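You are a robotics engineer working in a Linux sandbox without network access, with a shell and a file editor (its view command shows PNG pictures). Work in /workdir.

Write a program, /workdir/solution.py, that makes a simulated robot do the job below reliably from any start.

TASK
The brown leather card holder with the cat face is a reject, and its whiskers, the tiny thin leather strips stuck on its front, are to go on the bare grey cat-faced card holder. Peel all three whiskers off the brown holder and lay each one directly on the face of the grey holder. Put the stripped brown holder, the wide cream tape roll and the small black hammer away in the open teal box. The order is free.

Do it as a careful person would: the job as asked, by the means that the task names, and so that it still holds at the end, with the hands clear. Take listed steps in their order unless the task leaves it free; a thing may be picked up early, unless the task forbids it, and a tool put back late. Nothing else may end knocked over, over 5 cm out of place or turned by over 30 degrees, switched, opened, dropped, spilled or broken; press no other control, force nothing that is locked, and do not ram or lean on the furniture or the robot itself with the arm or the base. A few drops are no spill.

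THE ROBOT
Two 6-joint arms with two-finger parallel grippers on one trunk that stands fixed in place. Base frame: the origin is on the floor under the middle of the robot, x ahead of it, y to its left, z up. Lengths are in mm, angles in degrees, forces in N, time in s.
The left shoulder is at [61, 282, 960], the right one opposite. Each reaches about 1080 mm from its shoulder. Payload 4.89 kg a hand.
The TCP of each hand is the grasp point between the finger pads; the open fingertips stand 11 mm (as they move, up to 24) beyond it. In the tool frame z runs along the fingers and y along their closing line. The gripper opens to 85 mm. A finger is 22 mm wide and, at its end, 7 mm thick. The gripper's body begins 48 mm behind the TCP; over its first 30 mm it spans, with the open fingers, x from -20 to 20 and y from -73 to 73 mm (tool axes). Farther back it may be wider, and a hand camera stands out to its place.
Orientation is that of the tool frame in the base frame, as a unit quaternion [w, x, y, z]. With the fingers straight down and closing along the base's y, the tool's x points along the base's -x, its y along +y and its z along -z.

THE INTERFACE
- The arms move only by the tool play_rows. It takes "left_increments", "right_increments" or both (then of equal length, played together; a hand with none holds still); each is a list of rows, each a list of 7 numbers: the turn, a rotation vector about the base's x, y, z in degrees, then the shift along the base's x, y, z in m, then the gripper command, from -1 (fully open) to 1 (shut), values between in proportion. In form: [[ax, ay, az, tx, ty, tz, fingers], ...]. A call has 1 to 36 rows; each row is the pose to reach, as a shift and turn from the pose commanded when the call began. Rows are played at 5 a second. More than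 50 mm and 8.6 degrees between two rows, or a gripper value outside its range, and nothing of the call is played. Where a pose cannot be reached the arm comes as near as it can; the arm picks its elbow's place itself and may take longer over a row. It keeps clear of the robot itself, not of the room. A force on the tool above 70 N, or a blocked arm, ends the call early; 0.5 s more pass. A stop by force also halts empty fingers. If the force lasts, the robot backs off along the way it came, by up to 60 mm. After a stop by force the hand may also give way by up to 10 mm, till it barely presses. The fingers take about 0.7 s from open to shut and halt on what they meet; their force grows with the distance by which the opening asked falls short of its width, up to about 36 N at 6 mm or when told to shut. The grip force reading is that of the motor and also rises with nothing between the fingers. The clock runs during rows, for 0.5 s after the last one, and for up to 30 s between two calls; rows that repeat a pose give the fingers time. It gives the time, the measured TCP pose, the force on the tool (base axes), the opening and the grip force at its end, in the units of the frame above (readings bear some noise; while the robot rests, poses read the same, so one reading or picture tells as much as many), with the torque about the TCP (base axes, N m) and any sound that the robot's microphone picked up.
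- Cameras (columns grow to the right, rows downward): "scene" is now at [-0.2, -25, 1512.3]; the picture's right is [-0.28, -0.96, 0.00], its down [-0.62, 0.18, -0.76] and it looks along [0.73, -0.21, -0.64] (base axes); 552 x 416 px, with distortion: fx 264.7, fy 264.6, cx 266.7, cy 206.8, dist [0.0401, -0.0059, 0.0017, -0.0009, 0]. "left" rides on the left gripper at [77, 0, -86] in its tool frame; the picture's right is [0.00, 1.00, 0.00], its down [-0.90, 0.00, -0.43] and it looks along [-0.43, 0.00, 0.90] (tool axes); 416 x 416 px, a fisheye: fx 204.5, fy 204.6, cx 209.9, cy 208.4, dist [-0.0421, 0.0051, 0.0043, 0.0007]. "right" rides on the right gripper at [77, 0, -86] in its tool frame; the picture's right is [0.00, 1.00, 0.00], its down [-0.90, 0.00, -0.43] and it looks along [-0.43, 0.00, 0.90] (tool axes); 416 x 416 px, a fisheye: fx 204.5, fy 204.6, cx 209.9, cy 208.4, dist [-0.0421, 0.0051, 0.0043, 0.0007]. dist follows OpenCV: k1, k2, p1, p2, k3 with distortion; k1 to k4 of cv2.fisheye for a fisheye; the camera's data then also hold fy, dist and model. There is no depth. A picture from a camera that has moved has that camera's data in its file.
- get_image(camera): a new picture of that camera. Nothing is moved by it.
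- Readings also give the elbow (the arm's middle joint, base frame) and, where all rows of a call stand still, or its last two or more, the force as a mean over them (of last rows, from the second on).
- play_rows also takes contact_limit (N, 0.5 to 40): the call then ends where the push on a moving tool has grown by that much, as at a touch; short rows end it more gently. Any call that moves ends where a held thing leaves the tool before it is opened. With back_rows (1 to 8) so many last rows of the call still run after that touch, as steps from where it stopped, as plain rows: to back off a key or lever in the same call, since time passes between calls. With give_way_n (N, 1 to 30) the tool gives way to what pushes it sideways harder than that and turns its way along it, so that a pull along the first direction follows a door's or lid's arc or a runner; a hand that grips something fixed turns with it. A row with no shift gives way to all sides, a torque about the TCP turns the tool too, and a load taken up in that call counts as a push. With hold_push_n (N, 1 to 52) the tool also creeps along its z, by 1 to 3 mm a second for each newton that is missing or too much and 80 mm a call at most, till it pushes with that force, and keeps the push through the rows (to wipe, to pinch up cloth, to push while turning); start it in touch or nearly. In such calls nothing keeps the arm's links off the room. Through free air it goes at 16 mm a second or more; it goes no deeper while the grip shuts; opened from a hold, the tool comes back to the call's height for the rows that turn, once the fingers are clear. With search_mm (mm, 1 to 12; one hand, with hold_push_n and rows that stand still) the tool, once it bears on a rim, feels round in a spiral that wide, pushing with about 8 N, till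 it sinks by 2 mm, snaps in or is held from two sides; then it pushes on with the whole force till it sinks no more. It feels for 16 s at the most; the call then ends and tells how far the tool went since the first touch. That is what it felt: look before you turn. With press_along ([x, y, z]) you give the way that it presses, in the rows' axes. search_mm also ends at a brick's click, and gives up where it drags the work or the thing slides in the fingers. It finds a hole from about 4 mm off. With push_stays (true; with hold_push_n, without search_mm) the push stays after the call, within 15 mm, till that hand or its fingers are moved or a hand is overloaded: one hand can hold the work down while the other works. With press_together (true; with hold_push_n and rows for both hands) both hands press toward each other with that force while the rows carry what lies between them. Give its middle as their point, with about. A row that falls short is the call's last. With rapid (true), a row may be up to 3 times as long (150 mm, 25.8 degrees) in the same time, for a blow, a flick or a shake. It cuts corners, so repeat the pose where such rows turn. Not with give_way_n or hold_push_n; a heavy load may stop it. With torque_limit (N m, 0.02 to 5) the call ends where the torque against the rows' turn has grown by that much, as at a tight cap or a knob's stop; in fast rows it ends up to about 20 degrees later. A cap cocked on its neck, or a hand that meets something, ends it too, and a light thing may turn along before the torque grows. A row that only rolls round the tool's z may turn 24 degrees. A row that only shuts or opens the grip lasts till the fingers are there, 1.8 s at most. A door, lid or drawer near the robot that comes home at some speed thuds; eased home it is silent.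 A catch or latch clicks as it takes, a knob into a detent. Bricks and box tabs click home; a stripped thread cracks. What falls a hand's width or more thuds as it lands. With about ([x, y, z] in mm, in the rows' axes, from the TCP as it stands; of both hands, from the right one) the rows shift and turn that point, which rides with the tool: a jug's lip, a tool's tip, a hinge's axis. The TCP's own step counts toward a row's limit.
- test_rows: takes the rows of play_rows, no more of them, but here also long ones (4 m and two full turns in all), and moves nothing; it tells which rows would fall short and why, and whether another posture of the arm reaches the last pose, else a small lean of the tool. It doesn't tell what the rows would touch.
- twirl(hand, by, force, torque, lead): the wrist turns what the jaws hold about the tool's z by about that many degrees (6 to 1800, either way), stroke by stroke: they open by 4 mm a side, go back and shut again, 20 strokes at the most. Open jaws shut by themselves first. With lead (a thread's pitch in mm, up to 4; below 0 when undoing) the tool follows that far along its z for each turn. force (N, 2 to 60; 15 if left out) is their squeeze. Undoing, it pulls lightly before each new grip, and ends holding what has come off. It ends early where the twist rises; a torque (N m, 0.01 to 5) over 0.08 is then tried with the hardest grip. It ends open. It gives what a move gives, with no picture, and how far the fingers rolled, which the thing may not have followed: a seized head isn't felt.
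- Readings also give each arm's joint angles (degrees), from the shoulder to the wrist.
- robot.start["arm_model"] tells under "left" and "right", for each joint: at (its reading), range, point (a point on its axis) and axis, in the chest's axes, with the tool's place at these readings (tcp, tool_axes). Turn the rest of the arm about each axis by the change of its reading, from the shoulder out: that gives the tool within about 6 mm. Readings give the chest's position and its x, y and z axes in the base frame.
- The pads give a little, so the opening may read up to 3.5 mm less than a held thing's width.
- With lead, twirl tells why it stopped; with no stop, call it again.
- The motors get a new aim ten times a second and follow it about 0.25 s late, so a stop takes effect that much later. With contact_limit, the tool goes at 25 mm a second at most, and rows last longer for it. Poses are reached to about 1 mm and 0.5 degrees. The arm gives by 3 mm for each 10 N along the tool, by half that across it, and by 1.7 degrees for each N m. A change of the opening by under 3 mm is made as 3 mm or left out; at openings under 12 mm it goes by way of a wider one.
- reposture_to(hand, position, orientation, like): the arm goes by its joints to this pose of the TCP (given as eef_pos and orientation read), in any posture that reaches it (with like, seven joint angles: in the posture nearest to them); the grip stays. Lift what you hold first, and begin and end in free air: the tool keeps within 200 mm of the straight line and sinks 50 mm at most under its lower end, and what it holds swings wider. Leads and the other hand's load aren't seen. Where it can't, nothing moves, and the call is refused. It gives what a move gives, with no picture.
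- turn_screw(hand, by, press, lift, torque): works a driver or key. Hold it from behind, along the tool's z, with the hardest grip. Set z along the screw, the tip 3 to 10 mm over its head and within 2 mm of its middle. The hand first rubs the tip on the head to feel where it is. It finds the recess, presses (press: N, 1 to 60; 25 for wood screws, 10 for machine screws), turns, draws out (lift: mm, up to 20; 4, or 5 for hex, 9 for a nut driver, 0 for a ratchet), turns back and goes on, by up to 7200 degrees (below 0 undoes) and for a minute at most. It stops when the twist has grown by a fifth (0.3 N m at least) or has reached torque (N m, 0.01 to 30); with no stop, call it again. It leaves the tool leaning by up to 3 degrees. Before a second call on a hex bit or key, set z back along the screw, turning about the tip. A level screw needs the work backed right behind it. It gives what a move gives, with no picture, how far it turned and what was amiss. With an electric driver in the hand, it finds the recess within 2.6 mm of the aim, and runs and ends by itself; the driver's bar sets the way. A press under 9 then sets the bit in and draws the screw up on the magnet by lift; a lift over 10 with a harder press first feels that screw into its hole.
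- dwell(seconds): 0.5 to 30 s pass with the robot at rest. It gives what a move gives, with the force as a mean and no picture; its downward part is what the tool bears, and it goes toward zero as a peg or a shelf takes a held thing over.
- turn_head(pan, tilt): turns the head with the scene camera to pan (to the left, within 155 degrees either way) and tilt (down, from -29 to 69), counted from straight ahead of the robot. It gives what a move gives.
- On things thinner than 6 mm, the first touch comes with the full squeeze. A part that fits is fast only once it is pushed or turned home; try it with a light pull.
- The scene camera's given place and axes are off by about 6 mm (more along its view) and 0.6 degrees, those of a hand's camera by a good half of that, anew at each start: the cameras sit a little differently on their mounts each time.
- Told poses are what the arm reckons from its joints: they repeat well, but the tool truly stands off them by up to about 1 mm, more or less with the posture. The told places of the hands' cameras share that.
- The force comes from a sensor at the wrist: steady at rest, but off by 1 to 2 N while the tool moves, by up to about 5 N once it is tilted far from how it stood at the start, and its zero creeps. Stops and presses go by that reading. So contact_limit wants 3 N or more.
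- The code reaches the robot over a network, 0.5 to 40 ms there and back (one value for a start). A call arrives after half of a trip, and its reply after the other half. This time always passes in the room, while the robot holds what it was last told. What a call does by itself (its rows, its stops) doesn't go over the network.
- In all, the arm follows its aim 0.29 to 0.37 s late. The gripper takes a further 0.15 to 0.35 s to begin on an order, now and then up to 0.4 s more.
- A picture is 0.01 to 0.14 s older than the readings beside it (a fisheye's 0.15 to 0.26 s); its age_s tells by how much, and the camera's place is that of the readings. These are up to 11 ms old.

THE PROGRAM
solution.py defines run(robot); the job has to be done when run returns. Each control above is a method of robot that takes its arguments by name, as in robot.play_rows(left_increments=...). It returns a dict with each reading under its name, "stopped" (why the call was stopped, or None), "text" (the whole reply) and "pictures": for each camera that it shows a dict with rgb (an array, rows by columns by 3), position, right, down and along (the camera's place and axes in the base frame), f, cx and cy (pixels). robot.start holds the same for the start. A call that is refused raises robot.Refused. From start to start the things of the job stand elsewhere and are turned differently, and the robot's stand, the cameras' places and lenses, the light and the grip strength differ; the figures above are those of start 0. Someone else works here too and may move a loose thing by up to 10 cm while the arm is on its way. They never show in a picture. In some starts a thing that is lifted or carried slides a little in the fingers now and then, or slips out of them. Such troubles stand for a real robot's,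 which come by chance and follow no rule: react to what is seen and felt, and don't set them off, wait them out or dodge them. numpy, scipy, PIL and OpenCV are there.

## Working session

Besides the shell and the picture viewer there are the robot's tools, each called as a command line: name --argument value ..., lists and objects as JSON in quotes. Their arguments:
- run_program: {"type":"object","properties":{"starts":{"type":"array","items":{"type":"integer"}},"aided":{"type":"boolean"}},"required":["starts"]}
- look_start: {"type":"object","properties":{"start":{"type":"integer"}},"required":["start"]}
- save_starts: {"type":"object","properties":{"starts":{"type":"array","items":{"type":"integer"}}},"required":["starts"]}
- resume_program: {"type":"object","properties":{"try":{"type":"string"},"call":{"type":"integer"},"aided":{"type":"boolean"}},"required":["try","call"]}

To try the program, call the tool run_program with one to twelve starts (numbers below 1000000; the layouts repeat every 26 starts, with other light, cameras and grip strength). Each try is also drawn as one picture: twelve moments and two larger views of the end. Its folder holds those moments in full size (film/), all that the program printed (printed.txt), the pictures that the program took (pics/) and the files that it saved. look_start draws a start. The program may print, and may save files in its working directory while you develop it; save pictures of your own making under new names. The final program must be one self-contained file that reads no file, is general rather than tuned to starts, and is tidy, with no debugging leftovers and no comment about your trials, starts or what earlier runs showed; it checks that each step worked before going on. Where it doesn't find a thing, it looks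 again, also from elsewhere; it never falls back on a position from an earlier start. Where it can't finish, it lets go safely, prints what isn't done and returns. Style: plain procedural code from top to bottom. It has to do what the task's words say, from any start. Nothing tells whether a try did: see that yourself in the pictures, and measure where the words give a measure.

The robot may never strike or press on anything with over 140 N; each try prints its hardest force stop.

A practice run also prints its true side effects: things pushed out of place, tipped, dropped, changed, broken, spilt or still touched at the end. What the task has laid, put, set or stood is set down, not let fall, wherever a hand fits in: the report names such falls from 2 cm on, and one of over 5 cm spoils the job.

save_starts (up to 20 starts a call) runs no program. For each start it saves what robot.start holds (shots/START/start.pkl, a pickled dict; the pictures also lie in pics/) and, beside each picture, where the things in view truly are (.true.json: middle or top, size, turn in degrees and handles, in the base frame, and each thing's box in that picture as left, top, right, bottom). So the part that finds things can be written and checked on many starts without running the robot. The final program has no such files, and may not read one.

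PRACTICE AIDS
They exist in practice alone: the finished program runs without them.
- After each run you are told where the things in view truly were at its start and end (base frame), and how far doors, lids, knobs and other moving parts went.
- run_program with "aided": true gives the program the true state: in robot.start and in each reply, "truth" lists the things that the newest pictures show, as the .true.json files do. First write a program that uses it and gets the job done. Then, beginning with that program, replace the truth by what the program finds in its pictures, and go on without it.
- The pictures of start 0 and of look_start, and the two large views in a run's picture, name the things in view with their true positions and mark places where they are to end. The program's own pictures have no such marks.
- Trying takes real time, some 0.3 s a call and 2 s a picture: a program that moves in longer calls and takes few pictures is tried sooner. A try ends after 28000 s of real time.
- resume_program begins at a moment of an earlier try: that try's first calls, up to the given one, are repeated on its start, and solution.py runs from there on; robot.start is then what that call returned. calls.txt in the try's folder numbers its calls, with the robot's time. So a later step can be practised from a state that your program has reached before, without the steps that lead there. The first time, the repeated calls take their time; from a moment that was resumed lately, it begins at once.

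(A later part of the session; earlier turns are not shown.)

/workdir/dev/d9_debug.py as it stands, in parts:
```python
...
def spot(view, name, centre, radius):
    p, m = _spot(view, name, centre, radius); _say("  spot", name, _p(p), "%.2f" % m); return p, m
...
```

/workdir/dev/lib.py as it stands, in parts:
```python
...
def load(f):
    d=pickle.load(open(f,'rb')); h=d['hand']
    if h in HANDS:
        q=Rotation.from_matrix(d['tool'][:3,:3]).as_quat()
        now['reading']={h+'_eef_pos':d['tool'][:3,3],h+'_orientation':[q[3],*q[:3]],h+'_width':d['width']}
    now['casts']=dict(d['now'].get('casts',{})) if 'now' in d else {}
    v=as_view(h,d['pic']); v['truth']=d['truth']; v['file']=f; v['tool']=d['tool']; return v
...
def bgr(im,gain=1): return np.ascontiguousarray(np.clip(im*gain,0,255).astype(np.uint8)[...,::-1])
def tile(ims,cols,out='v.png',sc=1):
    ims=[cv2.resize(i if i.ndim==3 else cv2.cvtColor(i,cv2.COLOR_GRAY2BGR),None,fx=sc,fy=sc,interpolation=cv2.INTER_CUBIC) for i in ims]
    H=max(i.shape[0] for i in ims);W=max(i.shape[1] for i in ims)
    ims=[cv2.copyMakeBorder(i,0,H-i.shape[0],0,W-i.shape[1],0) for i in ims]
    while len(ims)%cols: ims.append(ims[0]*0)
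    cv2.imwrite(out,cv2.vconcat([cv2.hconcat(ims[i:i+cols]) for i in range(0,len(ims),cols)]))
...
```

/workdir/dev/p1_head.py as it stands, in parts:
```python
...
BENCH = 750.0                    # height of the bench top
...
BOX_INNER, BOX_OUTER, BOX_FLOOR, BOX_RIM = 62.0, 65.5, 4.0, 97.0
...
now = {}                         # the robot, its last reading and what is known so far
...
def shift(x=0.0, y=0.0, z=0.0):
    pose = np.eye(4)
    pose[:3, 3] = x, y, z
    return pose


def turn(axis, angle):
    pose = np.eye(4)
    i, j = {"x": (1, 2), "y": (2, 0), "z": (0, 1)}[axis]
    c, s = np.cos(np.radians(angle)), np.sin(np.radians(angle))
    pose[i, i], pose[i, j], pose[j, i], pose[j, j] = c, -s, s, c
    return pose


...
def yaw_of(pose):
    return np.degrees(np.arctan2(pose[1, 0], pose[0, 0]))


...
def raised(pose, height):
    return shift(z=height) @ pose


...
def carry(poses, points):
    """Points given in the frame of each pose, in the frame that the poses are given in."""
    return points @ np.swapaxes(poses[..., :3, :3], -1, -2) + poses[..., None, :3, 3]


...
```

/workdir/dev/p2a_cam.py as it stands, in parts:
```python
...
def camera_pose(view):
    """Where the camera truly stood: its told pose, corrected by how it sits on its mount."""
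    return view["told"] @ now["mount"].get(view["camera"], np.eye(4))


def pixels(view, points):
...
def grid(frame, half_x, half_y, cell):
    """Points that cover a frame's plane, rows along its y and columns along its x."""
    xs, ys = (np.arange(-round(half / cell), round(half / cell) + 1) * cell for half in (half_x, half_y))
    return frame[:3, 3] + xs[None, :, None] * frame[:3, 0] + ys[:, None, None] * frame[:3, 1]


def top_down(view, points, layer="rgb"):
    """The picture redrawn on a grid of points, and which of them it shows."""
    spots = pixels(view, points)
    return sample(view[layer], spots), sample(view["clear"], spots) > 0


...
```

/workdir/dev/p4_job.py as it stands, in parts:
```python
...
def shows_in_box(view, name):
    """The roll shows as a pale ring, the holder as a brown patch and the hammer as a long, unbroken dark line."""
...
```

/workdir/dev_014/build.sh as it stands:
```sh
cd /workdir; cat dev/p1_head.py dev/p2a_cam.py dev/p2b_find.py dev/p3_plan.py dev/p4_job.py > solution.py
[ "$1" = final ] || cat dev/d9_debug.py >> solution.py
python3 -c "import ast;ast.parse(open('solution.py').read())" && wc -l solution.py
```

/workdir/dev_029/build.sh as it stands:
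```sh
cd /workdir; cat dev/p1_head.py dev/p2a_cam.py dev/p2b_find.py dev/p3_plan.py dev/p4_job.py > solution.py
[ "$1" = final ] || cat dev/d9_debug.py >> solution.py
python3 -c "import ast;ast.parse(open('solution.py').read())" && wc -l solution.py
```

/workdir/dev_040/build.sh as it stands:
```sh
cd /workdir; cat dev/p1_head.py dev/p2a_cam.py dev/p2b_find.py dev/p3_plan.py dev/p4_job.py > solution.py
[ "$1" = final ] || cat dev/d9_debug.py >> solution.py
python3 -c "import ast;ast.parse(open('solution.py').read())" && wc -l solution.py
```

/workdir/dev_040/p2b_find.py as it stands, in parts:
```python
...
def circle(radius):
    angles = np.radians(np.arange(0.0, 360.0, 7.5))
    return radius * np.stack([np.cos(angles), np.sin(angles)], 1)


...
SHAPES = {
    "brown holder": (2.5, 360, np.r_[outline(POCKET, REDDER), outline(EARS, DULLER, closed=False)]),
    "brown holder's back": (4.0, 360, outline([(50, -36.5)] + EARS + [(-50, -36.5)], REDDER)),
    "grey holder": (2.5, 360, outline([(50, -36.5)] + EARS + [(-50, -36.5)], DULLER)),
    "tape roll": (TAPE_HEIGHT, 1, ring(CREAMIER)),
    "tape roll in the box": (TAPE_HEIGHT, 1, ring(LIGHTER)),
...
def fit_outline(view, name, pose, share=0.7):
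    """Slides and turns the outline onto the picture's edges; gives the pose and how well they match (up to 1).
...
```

```bash
cd /workdir; ls; ls tries 2>/dev/null | tail -20; cat dev/lib.py; cat dev/show.py; cat dev/t_pics.py; cat dev/mk_resume.py; cat dev/ed.py
```

```text
dev
dev_014
dev_029
dev_040
pics
runs
shots
solution.py
start0
v.png
v2.png
import glob,pickle,time,json,os,sys
for f in sorted(glob.glob('/workdir/dev/p[1234]*.py')): exec(open(f).read())
now['mount']={}; now['stripped']=False; now['casts']={}
NAMES={'brown':'brown cat holder','grey':'cat card holder','tape':'double-sided tape roll','hammer':'small hammer','box':'gift box'}
def load(f):
    d=pickle.load(open(f,'rb')); h=d['hand']
    if h in HANDS:
        q=Rotation.from_matrix(d['tool'][:3,:3]).as_quat()
        now['reading']={h+'_eef_pos':d['tool'][:3,3],h+'_orientation':[q[3],*q[:3]],h+'_width':d['width']}
    now['casts']=dict(d['now'].get('casts',{})) if 'now' in d else {}
    v=as_view(h,d['pic']); v['truth']=d['truth']; v['file']=f; v['tool']=d['tool']; return v
def truth(v,k):
    for t in v['truth'] or []:
        if t['name']==NAMES[k]: return on_bench(*t.get('centre',t.get('top'))[:2],t['yaw'])
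def bgr(im,gain=1): return np.ascontiguousarray(np.clip(im*gain,0,255).astype(np.uint8)[...,::-1])
def tile(ims,cols,out='v.png',sc=1):
    ims=[cv2.resize(i if i.ndim==3 else cv2.cvtColor(i,cv2.COLOR_GRAY2BGR),None,fx=sc,fy=sc,interpolation=cv2.INTER_CUBIC) for i in ims]
    H=max(i.shape[0] for i in ims);W=max(i.shape[1] for i in ims)
    ims=[cv2.copyMakeBorder(i,0,H-i.shape[0],0,W-i.shape[1],0) for i in ims]
    while len(ims)%cols: ims.append(ims[0]*0)
    cv2.imwrite(out,cv2.vconcat([cv2.hconcat(ims[i:i+cols]) for i in range(0,len(ims),cols)]))
np.set_printoptions(precision=2,suppress=True,linewidth=160)
def start_views(s):
    d=pickle.load(open(f'/workdir/shots/{s}/start.pkl','rb')); now['reading']=d; now['casts']={}
    T={}
    for c in ['scene','left','right']:
        for t in json.load(open(f'/workdir/shots/{s}/pics/000_{c}.true.json'))['things']:
            for k,n in NAMES.items():
                if t['name']==n: T[k]=on_bench(*t.get('centre',t.get('top'))[:2],t['yaw'])
    return [as_view(c,d['pictures'][c]) for c in ('scene','left','right')],T
FULL={'brown':'brown holder','grey':'grey holder','tape':'tape roll','hammer':'hammer','box':'box'}
def err(p,T,name):
    sym=SHAPES[name][1]
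    return apart(p,T), 0 if sym==1 else (yaw_of(p)-yaw_of(T)+sym/2)%sym-sym/2
import sys,re
f=sys.argv[1]; a=float(sys.argv[2]) if len(sys.argv)>2 else 0; b=float(sys.argv[3]) if len(sys.argv)>3 else 1e9
keep=sys.argv[4] if len(sys.argv)>4 else ''
for l in open(f'/workdir/runs/{f}/log.txt'):
    try: t=float(l[:6])
    except: print(l.rstrip()); continue
    if not a<=t<=b: continue
    l=l.rstrip()
    if 'LOOK' in l:
        h,tr=l.split(' [',1)
        tr=eval('['+tr); l=h.replace('-look_at','').replace('move_whiskers-','')+' '+' '.join('%s(%d %d %d y%d%s)'%(n[:2]+n[6:7],*c,y or 0,' t%d'%tl if tl else '') for n,c,y,tl in tr if re.search(keep,n) and keep)
    elif ' play ' in l:
        if 'travel' in l and 'stopped' not in l and 'T' not in keep: continue
        l=re.sub(r'play (r|l)\w+ \S*?(\w+/\w+) ',r'\1 \2 ',l).replace("{'contact_limit': 3.0}",'CL').replace(', ',' ').replace('stopped in row','STOP').replace('(right hand): ','').replace('(left hand): ','')
    print(l[:230])
import sys,pickle,glob,cv2,numpy as np
run=sys.argv[1]; ims=[]
for n in sys.argv[2:]:
    f=glob.glob(f'/workdir/runs/{run}/{int(n):02d}_*.pkl')[0]; d=pickle.load(open(f,'rb'))
    im=np.ascontiguousarray(np.asarray(d['pic']['rgb'])[30:300,70:350,::-1]); im=cv2.resize(im,None,fx=1.5,fy=1.5,interpolation=cv2.INTER_CUBIC)
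    cv2.putText(im,str(n),(5,25),0,0.8,(0,255,255),2); ims.append(im)
while len(ims)%3: ims.append(ims[0]*0)
cv2.imwrite('/workdir/v.png',np.vstack([np.hstack(ims[i:i+3]) for i in range(0,len(ims),3)]))
"""usage: mk_resume.py RUN PKLNUMBER 'stowed list' < statements ; appends a run() that restores the state"""
import sys,glob,pickle,numpy as np
run,n,stowed=sys.argv[1],int(sys.argv[2]),sys.argv[3]
fs=sorted(glob.glob(f'/workdir/runs/{run}/*.pkl'),key=lambda f:int(f.split('/')[-1].split('_')[0]))
first=[pickle.load(open(f,'rb')) for f in fs[:3]]
d=pickle.load(open([f for f in fs if int(f.split('/')[-1].split('_')[0])==n][0],'rb'))
st={k:v.tolist() for k,v in d['now'].items() if k not in('mount','load','casts')}
st['free place']=[x['now']['brown holder'] for x in first if 'brown holder' in x['now']][0].tolist()
st['box place']=[x for x in (pickle.load(open(f,'rb'))['now'].get('box') for f in fs[:14]) if x is not None][0].tolist()
sv=[f for f in fs if f.endswith('use-look_at.pkl') and int(f.split('/')[-1].split('_')[0])<=n]
body=''.join('    '+l for l in sys.stdin)
open('/workdir/solution.py','a').write(f'''
def _resume(robot):
    now.clear()
    now.update(robot=robot, reading=robot.dwell(seconds=0.5), bench=shift(z=BENCH), casts={{}}, surveys={{}}, failed=[], blocked=[], stowed={stowed}, views=[])
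    now.update(load=None, corner=np.zeros(2), searches=0, stripped=True, undone={{}}, hand={d["hand"]!r})
    now.update({{k: np.array(v) for k, v in {st!r}.items()}})
    now["mount"] = {{k: np.array(v) for k, v in { {k:v.tolist() for k,v in d['now']['mount'].items()}!r}.items()}}
    reading = now["reading"]
    for f in {sv!r}:
        d = pickle.load(open(f, "rb")); h = d["hand"]; q = Rotation.from_matrix(d["tool"][:3, :3]).as_quat()
        now["reading"] = {{h + "_eef_pos": d["tool"][:3, 3], h + "_orientation": [q[3], *q[:3]], h + "_width": d["width"]}}
        now["surveys"].setdefault(h, []).append(as_view(h, d["pic"])); now["views"].append(now["surveys"][h][-1])
    now["reading"] = reading
    near = now["free place"][:3, 3]; now["survey line"] = near, near + 240.0 * unit(now["box"][:3, 3] - near)
    now.update(aim={{hand: tool(hand) for hand in HANDS}}, width={{hand: min(opening(hand), OPEN) for hand in HANDS}})
{body}
_run = _resume
''')
def sub(f,a,b):
    f='/workdir/dev/'+f; s=open(f).read(); assert s.count(a)==1,(f,a,s.count(a)); open(f,'w').write(s.replace(a,b))
def between(f,a,b,new):
    f='/workdir/dev/'+f; s=open(f).read(); i=s.index(a); j=s.index(b,i) if b else len(s); open(f,'w').write(s[:i]+new+s[j:])
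P1,P2A,P2B,P3,P4,D9='p1_head.py','p2a_cam.py','p2b_find.py','p3_plan.py','p4_job.py','d9_debug.py'
```

```bash
cd /workdir; sh dev/build.sh; ls runs | tail -12; python3 dev/show.py 046_start11 135 260 | grep -v "play" | head -90
```

```text
1641 solution.py
045_start71
045_start73
045_start74
045_start75
045_start76
045_start77
046_start1
046_start11
046_start14
046_start19
046_start22
046_start4
 137.8 LOOK 21_put_away-take 
 137.8   still brown holder (644.5 78.6 750.0 y-45) (644.0 78.8 750.0 y-45) 0.95 True
 150.7 TROUBLE stopped in row 18 (right hand): the held thing left the tool; the commanded pose is now the measured one
 157.3 LOOK 22_put_away-is_in_box-locate-follow 
 157.3   spot box (908.7 -11.4 750.0 y45) 0.74
 157.3   spot brown holder (840.5 25.0 847.0 y62) 0.56
 160.7 LOOK 23_put_away-is_in_box-follow 
 160.7   spot brown holder (755.8 -47.6 750.0 y-60) 0.00
 160.7   spot brown holder (935.3 -78.5 750.0 y-27) 0.72
 165.9 LOOK 24_put_away-is_in_box-follow 
 165.9   spot brown holder (812.8 33.7 750.0 y-34) 0.26
 165.9   spot brown holder (778.8 54.4 750.0 y-29) 0.62
 170.6 LOOK 25_put_away-is_in_box-follow 
 170.6   spot brown holder (898.2 19.0 750.0 y-26) 0.69
 170.6   spot brown holder (898.2 19.0 750.0 y-26) 0.70
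 175.1 LOOK 26_put_away-is_in_box-follow 
 175.1   spot brown holder (802.6 -7.7 750.0 y-28) 0.66
 175.1   spot brown holder (801.9 -7.3 750.0 y-28) 0.66
 179.9 LOOK 27_put_away-is_in_box-follow 
 179.9   spot brown holder (834.1 -21.2 750.0 y-29) 0.70
 182.4 LOOK 28_put_away-put_back 
 182.4   still box (908.7 -11.4 750.0 y45) (908.9 -11.2 750.0 y45) 0.73 True
 184.5 LOOK 29_put_away-put_back 
 184.5   still grey holder (755.5 -49.2 750.0 y-59) (755.4 -48.1 750.0 y-59) 0.93 True
 187.4 LOOK 30_put_away-locate-follow 
 187.4   spot hammer (963.5 -214.3 750.0 y-67) 0.96
 198.9 LOOK 31_put_away-take 
 198.9   still hammer (963.5 -214.3 750.0 y-67) (964.5 -216.1 750.0 y-68) 0.85 True
 209.8 TROUBLE injected hammer 55.616684150050226
 209.8 TROUBLE injected
 217.6 LOOK 32_put_away-is_in_box-locate-follow 
 217.6   spot box (907.0 -10.5 750.0 y45) 0.65
 217.6   spot box (906.9 -10.5 750.0 y45) 0.65
 228.6 LOOK 33_put_away-is_in_box-locate-follow 
 228.6   spot box (906.4 -10.0 750.0 y45) 0.64
 228.6   spot box (906.5 -9.8 750.0 y45) 0.64
 231.8 LOOK 34_put_away-is_in_box-locate 
 231.8   spot box (906.4 -10.2 750.0 y45) 0.57
 234.3 LOOK 35_put_away-is_in_box-locate-follow 
 234.3   spot box (906.4 -9.9 750.0 y45) 0.64
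 234.3   spot box (906.4 -9.8 750.0 y45) 0.64
 239.7 LOOK 36_put_away-is_in_box-locate-follow 
 239.7   spot box (883.0 22.9 750.0 y58) 0.00
 239.7   spot box (748.8 -214.4 750.0 y45) 0.00
 243.2 LOOK 37_put_away-is_in_box-locate 
 243.2   spot box (748.8 -109.5 750.0 y44) 0.60
 246.1 LOOK 38_put_away-is_in_box-locate-follow 
 246.1   spot box (876.0 17.1 750.0 y56) 0.53
 246.1   spot box (875.8 16.9 750.0 y56) 0.52
 249.2 LOOK 39_put_away-is_in_box-locate-follow 
 249.2   spot box (873.3 23.9 750.0 y45) 0.45
 249.2   spot box (873.2 23.8 750.0 y45) 0.45
 252.2 LOOK 40_put_away-is_in_box-locate 
 252.2   spot box (549.6 -71.8 750.0 y45) 0.43
 255.6 LOOK 41_put_away-is_in_box-locate 
 255.6   spot box (578.8 -204.9 750.0 y46) 0.36
```

```bash
cd /workdir; python3 dev/t_pics.py 046_start11 22 23 24 25 26 27; python3 dev/show.py 046_start11 138 156; ls runs/046_start11 | head -8; ls runs/046_start11/film
```

```text
 140.6 r touch/play 10 {'contact_limit': 6.0} [666.7 44.7 784.3] goal [666.7 44.6 784.2] tilt 32 F [-0.1 -0.7 -0.5] T [0.09 0.01 -0.06] w 70.3
 143.1 r touch/play 11 CL [666.9 44.7 770.3] goal [666.7 44.6 764.2] tilt 32 F [-0.2 -0.8 0.1] T [0.1 0.0 -0.04] w 70.3 STOP 10 the force on the tool change
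 144.0 r close_on/play 1  [666.9 44.8 771.5] goal [666.9 44.7 771.9] tilt 32 F [0.0 -0.9 -0.7] T [0.12 0.04 -0.04] w 70.3
 146.2 r set_fingers/play 6  [666.6 44.7 772.6] goal [666.9 44.7 771.9] tilt 32 F [0.6 -0.4 2.0] T [0.09 0.02 -0.06] w 58.9
 150.7 r bring/play 20  [876.2 -18.9 945.8] goal [893.4 -24.3 950.8] tilt 10 F [0.6 0.3 -0.5] T [-0.03 0.07 0.0] w 0.0 STOP 18 the held thing left the tool
 150.7 TROUBLE stopped in row 18 (right hand): the held thing left the tool; the commanded pose is now the measured one
 152.5 r set_fingers/play 6  [876.2 -18.9 945.8] goal [876.2 -18.9 945.8] tilt 10 F [0.5 0.4 -0.3] T [-0.07 0.06 -0.01] w 0.0
 154.8 r set_fingers/play 6  [876.2 -18.9 945.8] goal [876.2 -18.9 945.8] tilt 10 F [0.5 0.3 -0.2] T [-0.04 0.07 0.02] w 10.6
 155.6 r recover/play 1  [876.2 -18.9 945.8] goal [876.2 -18.9 945.8] tilt 10 F [0.5 0.3 -0.3] T [-0.05 0.06 0.0] w 10.6
01_rings-get_bearings-locate-follow-look_at.pkl
02_get_bearings-get_bearings-use-look_at.pkl
03_get_bearings-get_bearings-use-look_at.pkl
04_get_bearings-get_bearings-use-look_at.pkl
05_get_bearings-get_bearings-use-look_at.pkl
06_rings-get_bearings-locate-follow-look_at.pkl
07_rings-get_bearings-locate-follow-look_at.pkl
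08_ings-keep_a_corner-locate-follow-look_at.pkl
00_0s.png
01_21s.png
02_42s.png
03_67s.png
04_93s.png
05_107s.png
06_129s.png
07_146s.png
08_175s.png
09_210s.png
10_240s.png
11_285s.png
```

View /workdir/v.png

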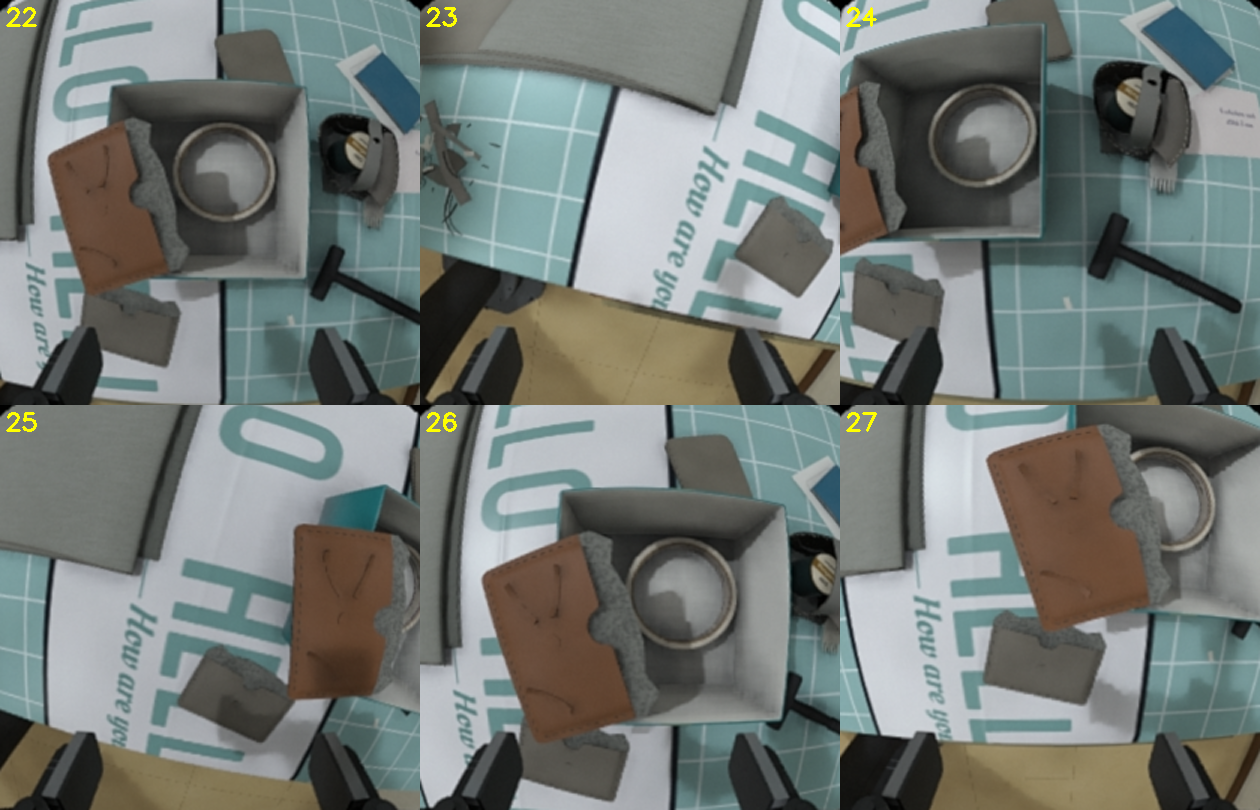

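```bash
cd /workdir; cat > dev/t_rim.py <<'E'
exec(open('dev/lib.py').read())
V={}
for n in (22,25,26,27,28):
    f=glob.glob(f'runs/046_start11/{n}_*.pkl')[0]; d=pickle.load(open(f,'rb')); now['mount']=d['now']['mount']; now['load']=None
    V[n]=load(f); now['box']=d['now']['box']
now['stripped']=True
print('box',now['box'][:3,3],yaw_of(now['box']))
for n,v in V.items():
    out=[]
    for h in (97,105,113,121):
        p,m=spot(v,'brown holder',raised(now['box'],h)[:3,3],110.0)
        out.append('%d: %.0f %.0f y%.0f m%.2f'%(h,*p[:2,3],yaw_of(p),m))
    print(n,out)
    p,m=spot(v,'brown holder',raised(now['box'],110)[:3,3],110.0)
    best=[]
    eye=camera_pose(v)[:3,3]
    for h in (97,102,107,112,117):
        q=p.copy(); q[:3,3]=eye+(p[:3,3]-eye)*(BENCH+h-eye[2])/(p[2,3]-eye[2])
        for tx in range(-40,41,10):
            for ty in (-10,0,10):
                r,m=fit_outline(v,'brown holder',q@turn('x',tx)@turn('y',ty)); best.append((round(m,2),h,tx,ty,np.round(r[:3,3]).tolist(),round(yaw_of(r))))
    print('   ',sorted(best)[::-1][:3])
E
python3 dev/t_rim.py; grep -i -n "brown" runs/046_start11/*.txt | grep -v "^runs/046_start11/log" | head
```

```text
box [908.68 -11.37 750.  ] 45.199999999999996
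22 ['97: 840 25 y62 m0.56', '105: 842 23 y62 m0.51', '113: 860 15 y-119 m0.47', '121: 866 15 y-120 m0.41']
    [(np.float64(0.58), 97, 0, 0, [852.0, 18.0, 847.0], -118), (np.float64(0.57), 97, -40, 0, [854.0, 18.0, 848.0], -118), (np.float64(0.55), 102, 10, 0, [853.0, 18.0, 851.0], -118)]
25 ['97: 855 18 y-118 m0.67', '105: 853 22 y-117 m0.63', '113: 850 22 y-116 m0.45', '121: 830 31 y-116 m0.38']
    [(np.float64(0.67), 97, 0, 0, [854.0, 18.0, 847.0], -118), (np.float64(0.66), 102, 0, 0, [853.0, 20.0, 852.0], -117), (np.float64(0.64), 97, 0, -10, [855.0, 19.0, 846.0], -121)]
26 ['97: 841 25 y63 m0.64', '105: 843 24 y62 m0.54', '113: 862 19 y-117 m0.40', '121: 867 19 y-117 m0.42']
    [(np.float64(0.57), 97, 0, 0, [853.0, 18.0, 847.0], -117), (np.float64(0.56), 102, -40, -10, [857.0, 19.0, 852.0], -116), (np.float64(0.55), 97, -40, 0, [855.0, 17.0, 847.0], -117)]
27 ['97: 854 17 y-118 m0.61', '105: 855 18 y-117 m0.65', '113: 856 21 y-118 m0.52', '121: 858 22 y-118 m0.37']
    [(np.float64(0.69), 107, 10, -10, [855.0, 20.0, 857.0], -118), (np.float64(0.69), 102, 10, 0, [854.0, 18.0, 852.0], -117), (np.float64(0.68), 107, 10, 10, [853.0, 16.0, 856.0], -115)]
28 ['97: 840 25 y62 m0.54', '105: 842 23 y63 m0.49', '113: 861 16 y-120 m0.46', '121: 866 15 y62 m0.42']
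    [(np.float64(0.58), 97, 0, 0, [852.0, 19.0, 847.0], -118), (np.float64(0.55), 97, 10, 0, [849.0, 21.0, 846.0], -118), (np.float64(0.54), 97, 0, 10, [851.0, 17.0, 846.0], -121)]
```

```bash
cd /workdir; cat >> dev/t_rim.py <<'E'
ims=[]
for n in (22,25,27):
    v=V[n]; im=cv2.resize(bgr(v['rgb']),None,fx=3,fy=3,interpolation=cv2.INTER_CUBIC)
    p=shift(854,18,847)@turn('z',-118)
    rows=SHAPES['brown holder'][2]
    px=pixels(v,carry(p,np.insert(rows[:,:2],2,2.5,axis=1)))
    for q in px: cv2.circle(im,tuple(np.round(q*3+1).astype(int).tolist()),1,(0,255,255),-1)
    for q in pixels(v,carry(now['box'],np.insert(SHAPES['box'][2][:,:2],2,97,axis=1))): cv2.circle(im,tuple(np.round(q*3+1).astype(int).tolist()),1,(0,0,255),-1)
    c=(px.mean(0)*3).astype(int); ims.append(im[max(c[1]-280,0):c[1]+280,max(c[0]-230,0):c[0]+230])
tile(ims,3)
E
python3 dev/t_rim.py >/dev/null; ls runs/046_start11 | grep -v pkl
```

```text
calls.txt
film
film.png
log.txt
pics
printed.txt
solution.py
```

View /workdir/v.png

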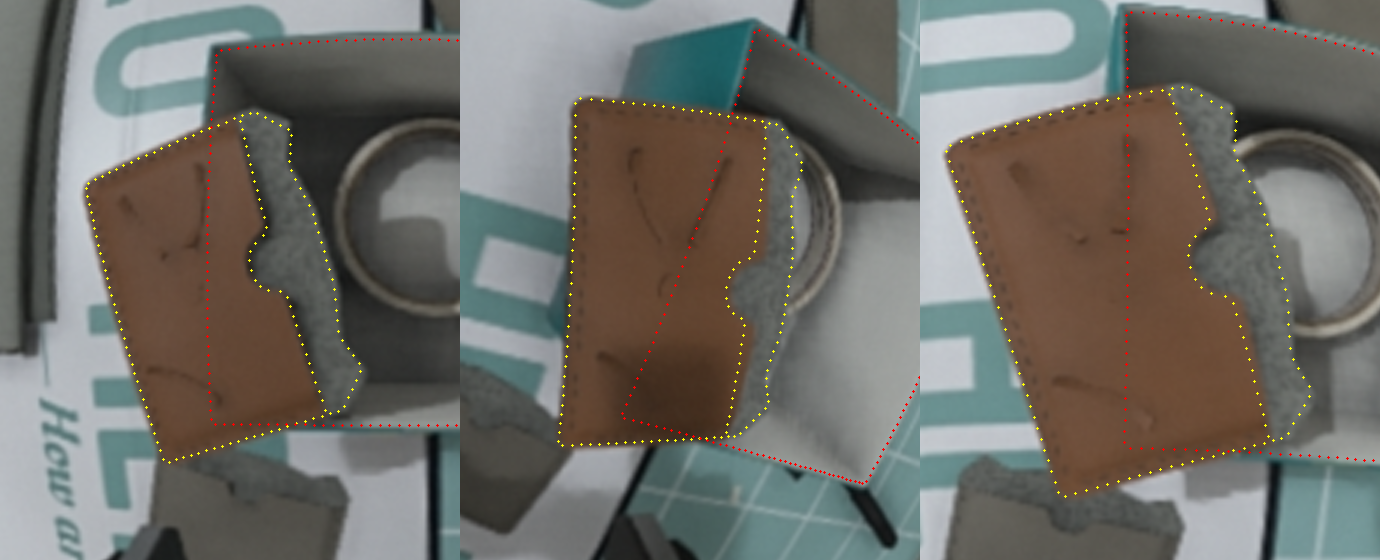

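```bash
cd /workdir; cat > dev/t_ham.py <<'E'
exec(open('dev/lib.py').read())
f=glob.glob(f'runs/046_start22/33_*.pkl')[0]; d=pickle.load(open(f,'rb')); now['mount']=d['now']['mount']; now['load']=None
v=load(f); now['box']=spot(v,'box',d['now']['box'][:3,3],60)[0]
ims=[]
for h in (97,50):
    rgb,seen=top_down(v,grid(raised(now['box'],h),100,100,0.5)); im=bgr(rgb,1.6); 
    cv2.rectangle(im,(200-118,200-118),(200+118,200+118),(0,255,255),1); ims.append(im)
tile(ims,2)
print(f, shows_in_box(v,'hammer'))
E
python3 dev/t_ham.py; ls dev/t_*.py | tr '\n' ' '
```

```text
runs/046_start22/33_put_away-is_in_box-locate-follow-look_at.pkl False
dev/t_all.py dev/t_band.py dev/t_bench.py dev/t_bench2.py dev/t_bench3.py dev/t_bench4.py dev/t_bench5.py dev/t_bench6.py dev/t_box.py dev/t_box2.py dev/t_cal.py dev/t_cal2.py dev/t_cal3.py dev/t_cal4.py dev/t_col.py dev/t_corner.py dev/t_cover.py dev/t_crop.py dev/t_drop.py dev/t_end.py dev/t_find.py dev/t_flip.py dev/t_grey.py dev/t_ham.py dev/t_inbox.py dev/t_inhand.py dev/t_kin.py dev/t_laid.py dev/t_laid2.py dev/t_near.py dev/t_nose.py dev/t_pics.py dev/t_plan.py dev/t_prof.py dev/t_rim.py dev/t_see.py dev/t_shape.py dev/t_stage.py dev/t_start.py dev/t_stick.py dev/t_story.py dev/t_tall.py dev/t_wh.py dev/t_wh2.py dev/t_wh3.py dev/t_wh4.py dev/t_wh5.py dev/t_wh6.py dev/t_wh7.py dev/t_why.py 
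```

View /workdir/v.png

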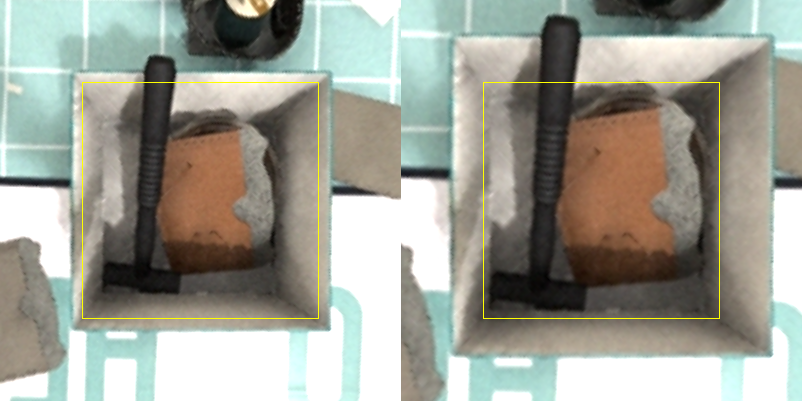

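```bash
cd /workdir; cat > dev/t_ham2.py <<'E'
exec(open('dev/lib.py').read())
from multiprocessing import Pool
def stat(v,n,edge):
    level, seen = top_down(v, grid(raised(now["box"], BOX_RIM), 58, 58, 1.0), "level")
    pale, runs = np.percentile(level[seen, 0], 90), []
    for yaw in range(0, 180, 4):
        points = grid(turn("z", yaw) @ shift(z=BOX_RIM), 84, 50, 2.0)
        level, seen = top_down(v, carry(now["box"], points), "level")
        red = np.where(seen & (np.abs(points[..., :2]).max(-1) < edge), level[..., 0], pale)
        b=cv2.blur(red, (3, 2)); runs.append([cv2.dilate(b, np.ones((1, k), np.uint8)).min() for k in n])
    return pale-np.min(runs,0)
def one(a):
    f,ham=a
    d=pickle.load(open(f,'rb')); now['mount']=d['now']['mount']; now['load']=None
    v=load(f); p,m=spot(v,'box',d['now']['box'][:3,3],60); now['box']=p
    if m<0.7: return None
    return f,ham,stat(v,(55,48,42,36),59.0)
jobs=[]
for r in sorted(glob.glob('runs/04[0-6]_start*'))+sorted(glob.glob('runs/03[5-9]_start*')):
    if not os.path.exists(r+'/log.txt'): continue
    L=open(r+'/log.txt').read().splitlines(); ham=False
    for i,l in enumerate(L):
        if 'still hammer' in l: ham=True
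        if 'LOOK' in l and 'is_in_box-locate-follow' in l and 'spot box' in L[i+1]:
            jobs.append((r+'/'+l.split()[2]+'.pkl',ham))
R=[x for x in Pool(6).map(one,jobs) if x]
pickle.dump(R,open('/tmp/ham.pkl','wb'))
A=np.array([x[2] for x in R if not x[1]]); B=[x for x in R if x[1]]
print(len(A),'absent max',A.max(0),'p95',np.percentile(A,95,0))
for x in sorted([x for x in R if not x[1]],key=lambda x:-x[2][2])[:5]: print('A',x[0][5:24],x[2])
print(len(B))
for x in sorted(B,key=lambda x:x[2][0])[:12]: print('B',x[0][5:24],x[2])
E
nproc; time python3 dev/t_ham2.py
```

```text
2
126 absent max [0.85 1.09 1.23 1.23] p95 [0.82 1.02 1.1  1.11]
A 042_start68/38_put_ [0.8  1.09 1.23 1.23]
A 043_start94/45_put_ [0.8  1.02 1.16 1.17]
A 035_start47/32_put_ [0.74 0.95 1.15 1.15]
A 041_start59/11_put_ [0.84 1.03 1.12 1.16]
A 041_start60/11_put_ [0.83 1.02 1.11 1.11]
60
B 045_start74/46_put_ [0.47 0.57 0.61 0.74]
B 043_start69/76_put_ [0.71 0.87 1.04 1.04]
B 040_start56/35_put_ [0.72 0.98 1.06 1.07]
B 046_start4/24_put_a [0.73 0.86 0.99 1.01]
B 044_start69/04_put_ [0.73 0.88 1.05 1.05]
B 046_start1/33_put_a [0.73 0.95 1.03 1.03]
B 043_start69/53_put_ [0.74 0.84 1.04 1.04]
B 043_start69/49_put_ [0.75 0.91 1.05 1.06]
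B 043_start69/61_put_ [0.75 0.88 1.08 1.1 ]
B 043_start69/57_put_ [0.75 0.86 1.05 1.09]
B 043_start69/68_put_ [0.76 0.96 1.06 1.08]
B 043_start69/64_put_ [0.78 0.89 1.05 1.08]
real	0m31.188s
user	0m57.452s
sys	0m2.731s
```

```bash
cd /workdir; python3 - <<'E'
import pickle,numpy as np
np.set_printoptions(precision=2,suppress=True,linewidth=160)
R=pickle.load(open('/tmp/ham.pkl','rb'))
B=[x for x in R if x[1]]
for x in sorted(B,key=lambda x:x[2][0])[12:30]: print('B',x[0][5:21],x[2])
P=np.array([x[2] for x in B if x[2][0]>0.95]); print(len(P),P.min(0),np.median(P,0))
E
```

```text
B 046_start1/37_pu [0.78 0.98 1.02 1.02]
B 043_start69/72_p [0.81 0.97 1.07 1.11]
B 046_start22/33_p [0.82 1.31 1.35 1.35]
B 046_start14/24_p [0.86 0.94 0.99 1.06]
B 046_start4/28_pu [0.87 0.96 1.15 1.16]
B 046_start4/31_pu [0.87 0.93 1.2  1.21]
B 041_start62/56_p [0.96 1.27 1.3  1.32]
B 046_start14/29_p [0.99 0.99 0.99 1.03]
B 043_start69/81_p [1.09 1.22 1.24 1.25]
B 045_start71/49_p [1.15 1.45 1.54 1.58]
B 043_start90/43_p [1.19 1.22 1.23 1.27]
B 044_start69/08_p [1.2 1.2 1.2 1.2]
B 045_start73/37_p [1.2  1.2  1.24 1.25]
B 043_start69/86_p [1.21 1.39 1.4  1.45]
B 040_start56/39_p [1.21 1.21 1.21 1.22]
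B 035_start50/36_p [1.24 1.38 1.46 1.49]
B 040_start53/36_p [1.24 1.25 1.28 1.33]
B 043_start84/37_p [1.24 1.36 1.4  1.4 ]
42 [0.96 0.99 0.99 1.03] [1.27 1.33 1.35 1.39]
```

```bash
cd /workdir; cat > dev/t_ham3.py <<'E'
exec(open('dev/lib.py').read())
from multiprocessing import Pool
def stat(v):
    level, seen = top_down(v, grid(raised(now["box"], BOX_RIM), 58, 58, 1.0), "level")
    pale, runs = np.percentile(level[seen, 0], 90), []
    for yaw in range(0, 180, 4):
        points = grid(turn("z", yaw) @ shift(z=BOX_RIM), 84, 60, 2.0)
        level, seen = top_down(v, carry(now["box"], points), "level")
        inside = seen & (np.abs(points[..., :2]).max(-1) < 59.0)
        red = cv2.blur(level[..., 0], (3, 2))
        ridge = inside * (np.minimum(np.roll(red, 6, 0), np.roll(red, -6, 0)) - red)
        dark = inside * (pale - red)
        out=[]
        for k in (36,42):
            ok = cv2.erode(dark.astype(np.float32), np.ones((1, k), np.uint8)) > 0.9
            out.append((ok * cv2.blur(ridge.astype(np.float32), (k, 1))).max())
        out.append((cv2.blur((ridge*(dark>0.9)).astype(np.float32), (45, 1))).max())
        runs.append(out)
    return np.max(runs,0)
def one(a):
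    f,ham,old=a
    d=pickle.load(open(f,'rb')); now['mount']=d['now']['mount']; now['load']=None
    v=load(f); p,m=spot(v,'box',d['now']['box'][:3,3],60); now['box']=p
    return f,ham,old,stat(v)
R=Pool(2).map(one,pickle.load(open('/tmp/ham.pkl','rb')))
A=np.array([x[3] for x in R if not x[1]]); B=[x for x in R if x[1]]
print(len(A),'absent max',A.max(0),'p95',np.percentile(A,95,0))
for x in sorted([x for x in R if not x[1]],key=lambda x:-x[3][0])[:3]: print('A',x[0][5:24],x[3])
for x in sorted(B,key=lambda x:x[3][0])[:26]: print('B',x[0][5:21],'%.2f'%x[2][0],x[3])
E
python3 dev/t_ham3.py
```

```text
126 absent max [0.82 0.74 0.75] p95 [0.65 0.58 0.55]
A 043_start70/18_put_ [0.82 0.72 0.68]
A 043_start69/38_put_ [0.79 0.74 0.75]
A 043_start90/18_put_ [0.78 0.68 0.64]
B 045_start74/46_p 0.47 [-0.   -0.    0.21]
B 046_start1/33_pu 0.73 [0.41 0.36 0.35]
B 046_start1/37_pu 0.78 [0.46 0.41 0.39]
B 046_start4/24_pu 0.73 [0.47 0.39 0.38]
B 040_start56/35_p 0.72 [0.53 0.47 0.44]
B 046_start14/24_p 0.86 [0.55 0.49 0.47]
B 040_start51/61_p 1.26 [0.55 0.5  0.48]
B 046_start4/28_pu 0.87 [0.63 0.53 0.51]
B 046_start4/31_pu 0.87 [0.64 0.54 0.51]
B 042_start67/36_p 1.35 [0.64 0.6  0.59]
B 035_start49/44_p 1.27 [0.67 0.67 0.67]
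B 035_start48/46_p 1.40 [0.67 0.62 0.61]
B 040_start56/39_p 1.21 [0.69 0.7  0.71]
B 035_start45/46_p 1.34 [0.69 0.68 0.67]
B 042_start68/42_p 1.25 [0.71 0.7  0.71]
B 035_start47/36_p 1.31 [0.71 0.63 0.58]
B 042_start65/43_p 1.36 [0.71 0.63 0.6 ]
B 045_start76/37_p 1.27 [0.71 0.6  0.57]
B 041_start61/36_p 1.28 [0.72 0.64 0.59]
B 040_start54/36_p 1.28 [0.72 0.64 0.6 ]
B 042_start63/44_p 1.29 [0.72 0.65 0.63]
B 044_start69/08_p 1.20 [0.72 0.62 0.59]
B 041_start57/49_p 1.38 [0.73 0.67 0.64]
B 042_start66/36_p 1.33 [0.73 0.64 0.6 ]
B 045_start75/39_p 1.25 [0.74 0.65 0.63]
B 046_start14/29_p 0.99 [0.74 0.7  0.7 ]
```

```bash
cd /workdir; cat > dev/t_ham4.py <<'E'
exec(open('dev/lib.py').read())
from multiprocessing import Pool
def stat(v):
    level, seen = top_down(v, grid(raised(now["box"], BOX_RIM), 58, 58, 1.0), "level")
    pale = np.percentile(level[seen, 0], 90)
    red = np.where(seen, level[..., 0], pale)
    out=[]
    for k in (7,9):
        dark = pale - cv2.dilate(cv2.blur(red,(3,3)), np.ones((k, k), np.uint8))
        for b in (3,6,9):
            band=np.ones(dark.shape,bool); band[b:-b,b:-b]=False
            out.append(dark[band].max())
    return np.array(out)
def one(a):
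    f,ham,old=a
    d=pickle.load(open(f,'rb')); now['mount']=d['now']['mount']; now['load']=None
    v=load(f); p,m=spot(v,'box',d['now']['box'][:3,3],60); now['box']=p
    return f,ham,old,stat(v)
R=Pool(2).map(one,pickle.load(open('/tmp/ham.pkl','rb')))
A=np.array([x[3] for x in R if not x[1]]); B=[x for x in R if x[1]]
print(len(A),'absent max',A.max(0),'p95',np.percentile(A,95,0))
for x in sorted([x for x in R if not x[1]],key=lambda x:-x[3][0])[:3]: print('A',x[0][5:24],x[3])
for x in sorted(B,key=lambda x:x[3][0])[:30]: print('B',x[0][5:21],'%.2f'%x[2][0],x[3])
E
python3 dev/t_ham4.py
```

```text
126 absent max [1.41 1.41 1.41 1.37 1.37 1.37] p95 [1.25 1.25 1.3  1.15 1.15 1.22]
A 045_start76/33_put_ [1.41 1.41 1.41 1.37 1.37 1.37]
A 035_start47/32_put_ [1.36 1.36 1.36 1.32 1.32 1.32]
A 040_start52/18_put_ [1.35 1.35 1.35 1.16 1.16 1.16]
B 045_start73/37_p 1.20 [0.76 0.76 1.05 0.71 0.73 0.82]
B 043_start69/76_p 0.71 [0.78 0.78 1.01 0.74 0.74 0.88]
B 043_start69/72_p 0.81 [0.79 0.79 1.01 0.76 0.76 0.8 ]
B 043_start69/68_p 0.76 [0.81 0.83 1.01 0.79 0.79 0.86]
B 043_start69/61_p 0.75 [0.81 0.83 1.02 0.75 0.76 0.87]
B 043_start69/49_p 0.75 [0.82 0.82 1.03 0.78 0.78 0.78]
B 043_start69/64_p 0.78 [0.83 0.83 0.99 0.75 0.75 0.76]
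B 040_start53/36_p 1.24 [0.83 0.97 1.7  0.82 0.84 1.3 ]
B 044_start69/04_p 0.73 [0.84 0.84 1.02 0.78 0.78 0.78]
B 043_start69/53_p 0.74 [0.85 0.85 1.08 0.81 0.81 0.86]
B 043_start69/57_p 0.75 [0.86 0.86 1.02 0.76 0.76 0.83]
B 046_start1/41_pu 1.24 [0.87 1.07 1.66 0.85 0.87 1.33]
B 045_start77/41_p 1.25 [0.88 0.96 1.61 0.85 0.85 1.25]
B 045_start75/39_p 1.25 [0.93 0.94 0.97 0.85 0.87 0.93]
B 042_start63/44_p 1.29 [0.93 0.93 0.93 0.9  0.9  0.9 ]
B 046_start14/24_p 0.86 [0.94 1.06 1.16 0.91 0.93 1.11]
B 041_start57/49_p 1.38 [0.94 0.96 1.03 0.94 0.95 1.  ]
B 045_start74/46_p 0.47 [0.96 0.96 0.96 0.89 0.89 0.89]
B 042_start65/43_p 1.36 [0.97 1.02 1.05 0.93 0.96 1.02]
B 045_start74/50_p 1.25 [0.98 0.98 0.98 0.92 0.92 0.92]
B 043_start69/81_p 1.09 [0.98 1.13 1.23 0.9  0.9  1.17]
B 046_start22/33_p 0.82 [0.99 1.03 1.04 0.97 0.97 1.  ]
B 035_start45/46_p 1.34 [1.04 1.04 1.04 0.92 0.92 0.92]
B 041_start59/36_p 1.34 [1.06 1.21 1.94 1.02 1.03 1.76]
B 035_start48/46_p 1.40 [1.13 1.13 1.13 1.07 1.07 1.07]
B 035_start49/44_p 1.27 [1.17 1.17 1.17 1.   1.   1.  ]
B 046_start1/37_pu 0.78 [1.17 1.17 1.17 1.14 1.14 1.14]
B 046_start1/33_pu 0.73 [1.2  1.2  1.2  1.16 1.16 1.16]
B 041_start62/56_p 0.96 [1.2  1.2  1.26 1.02 1.02 1.15]
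B 035_start50/36_p 1.24 [1.21 1.32 1.32 1.14 1.16 1.23]
```

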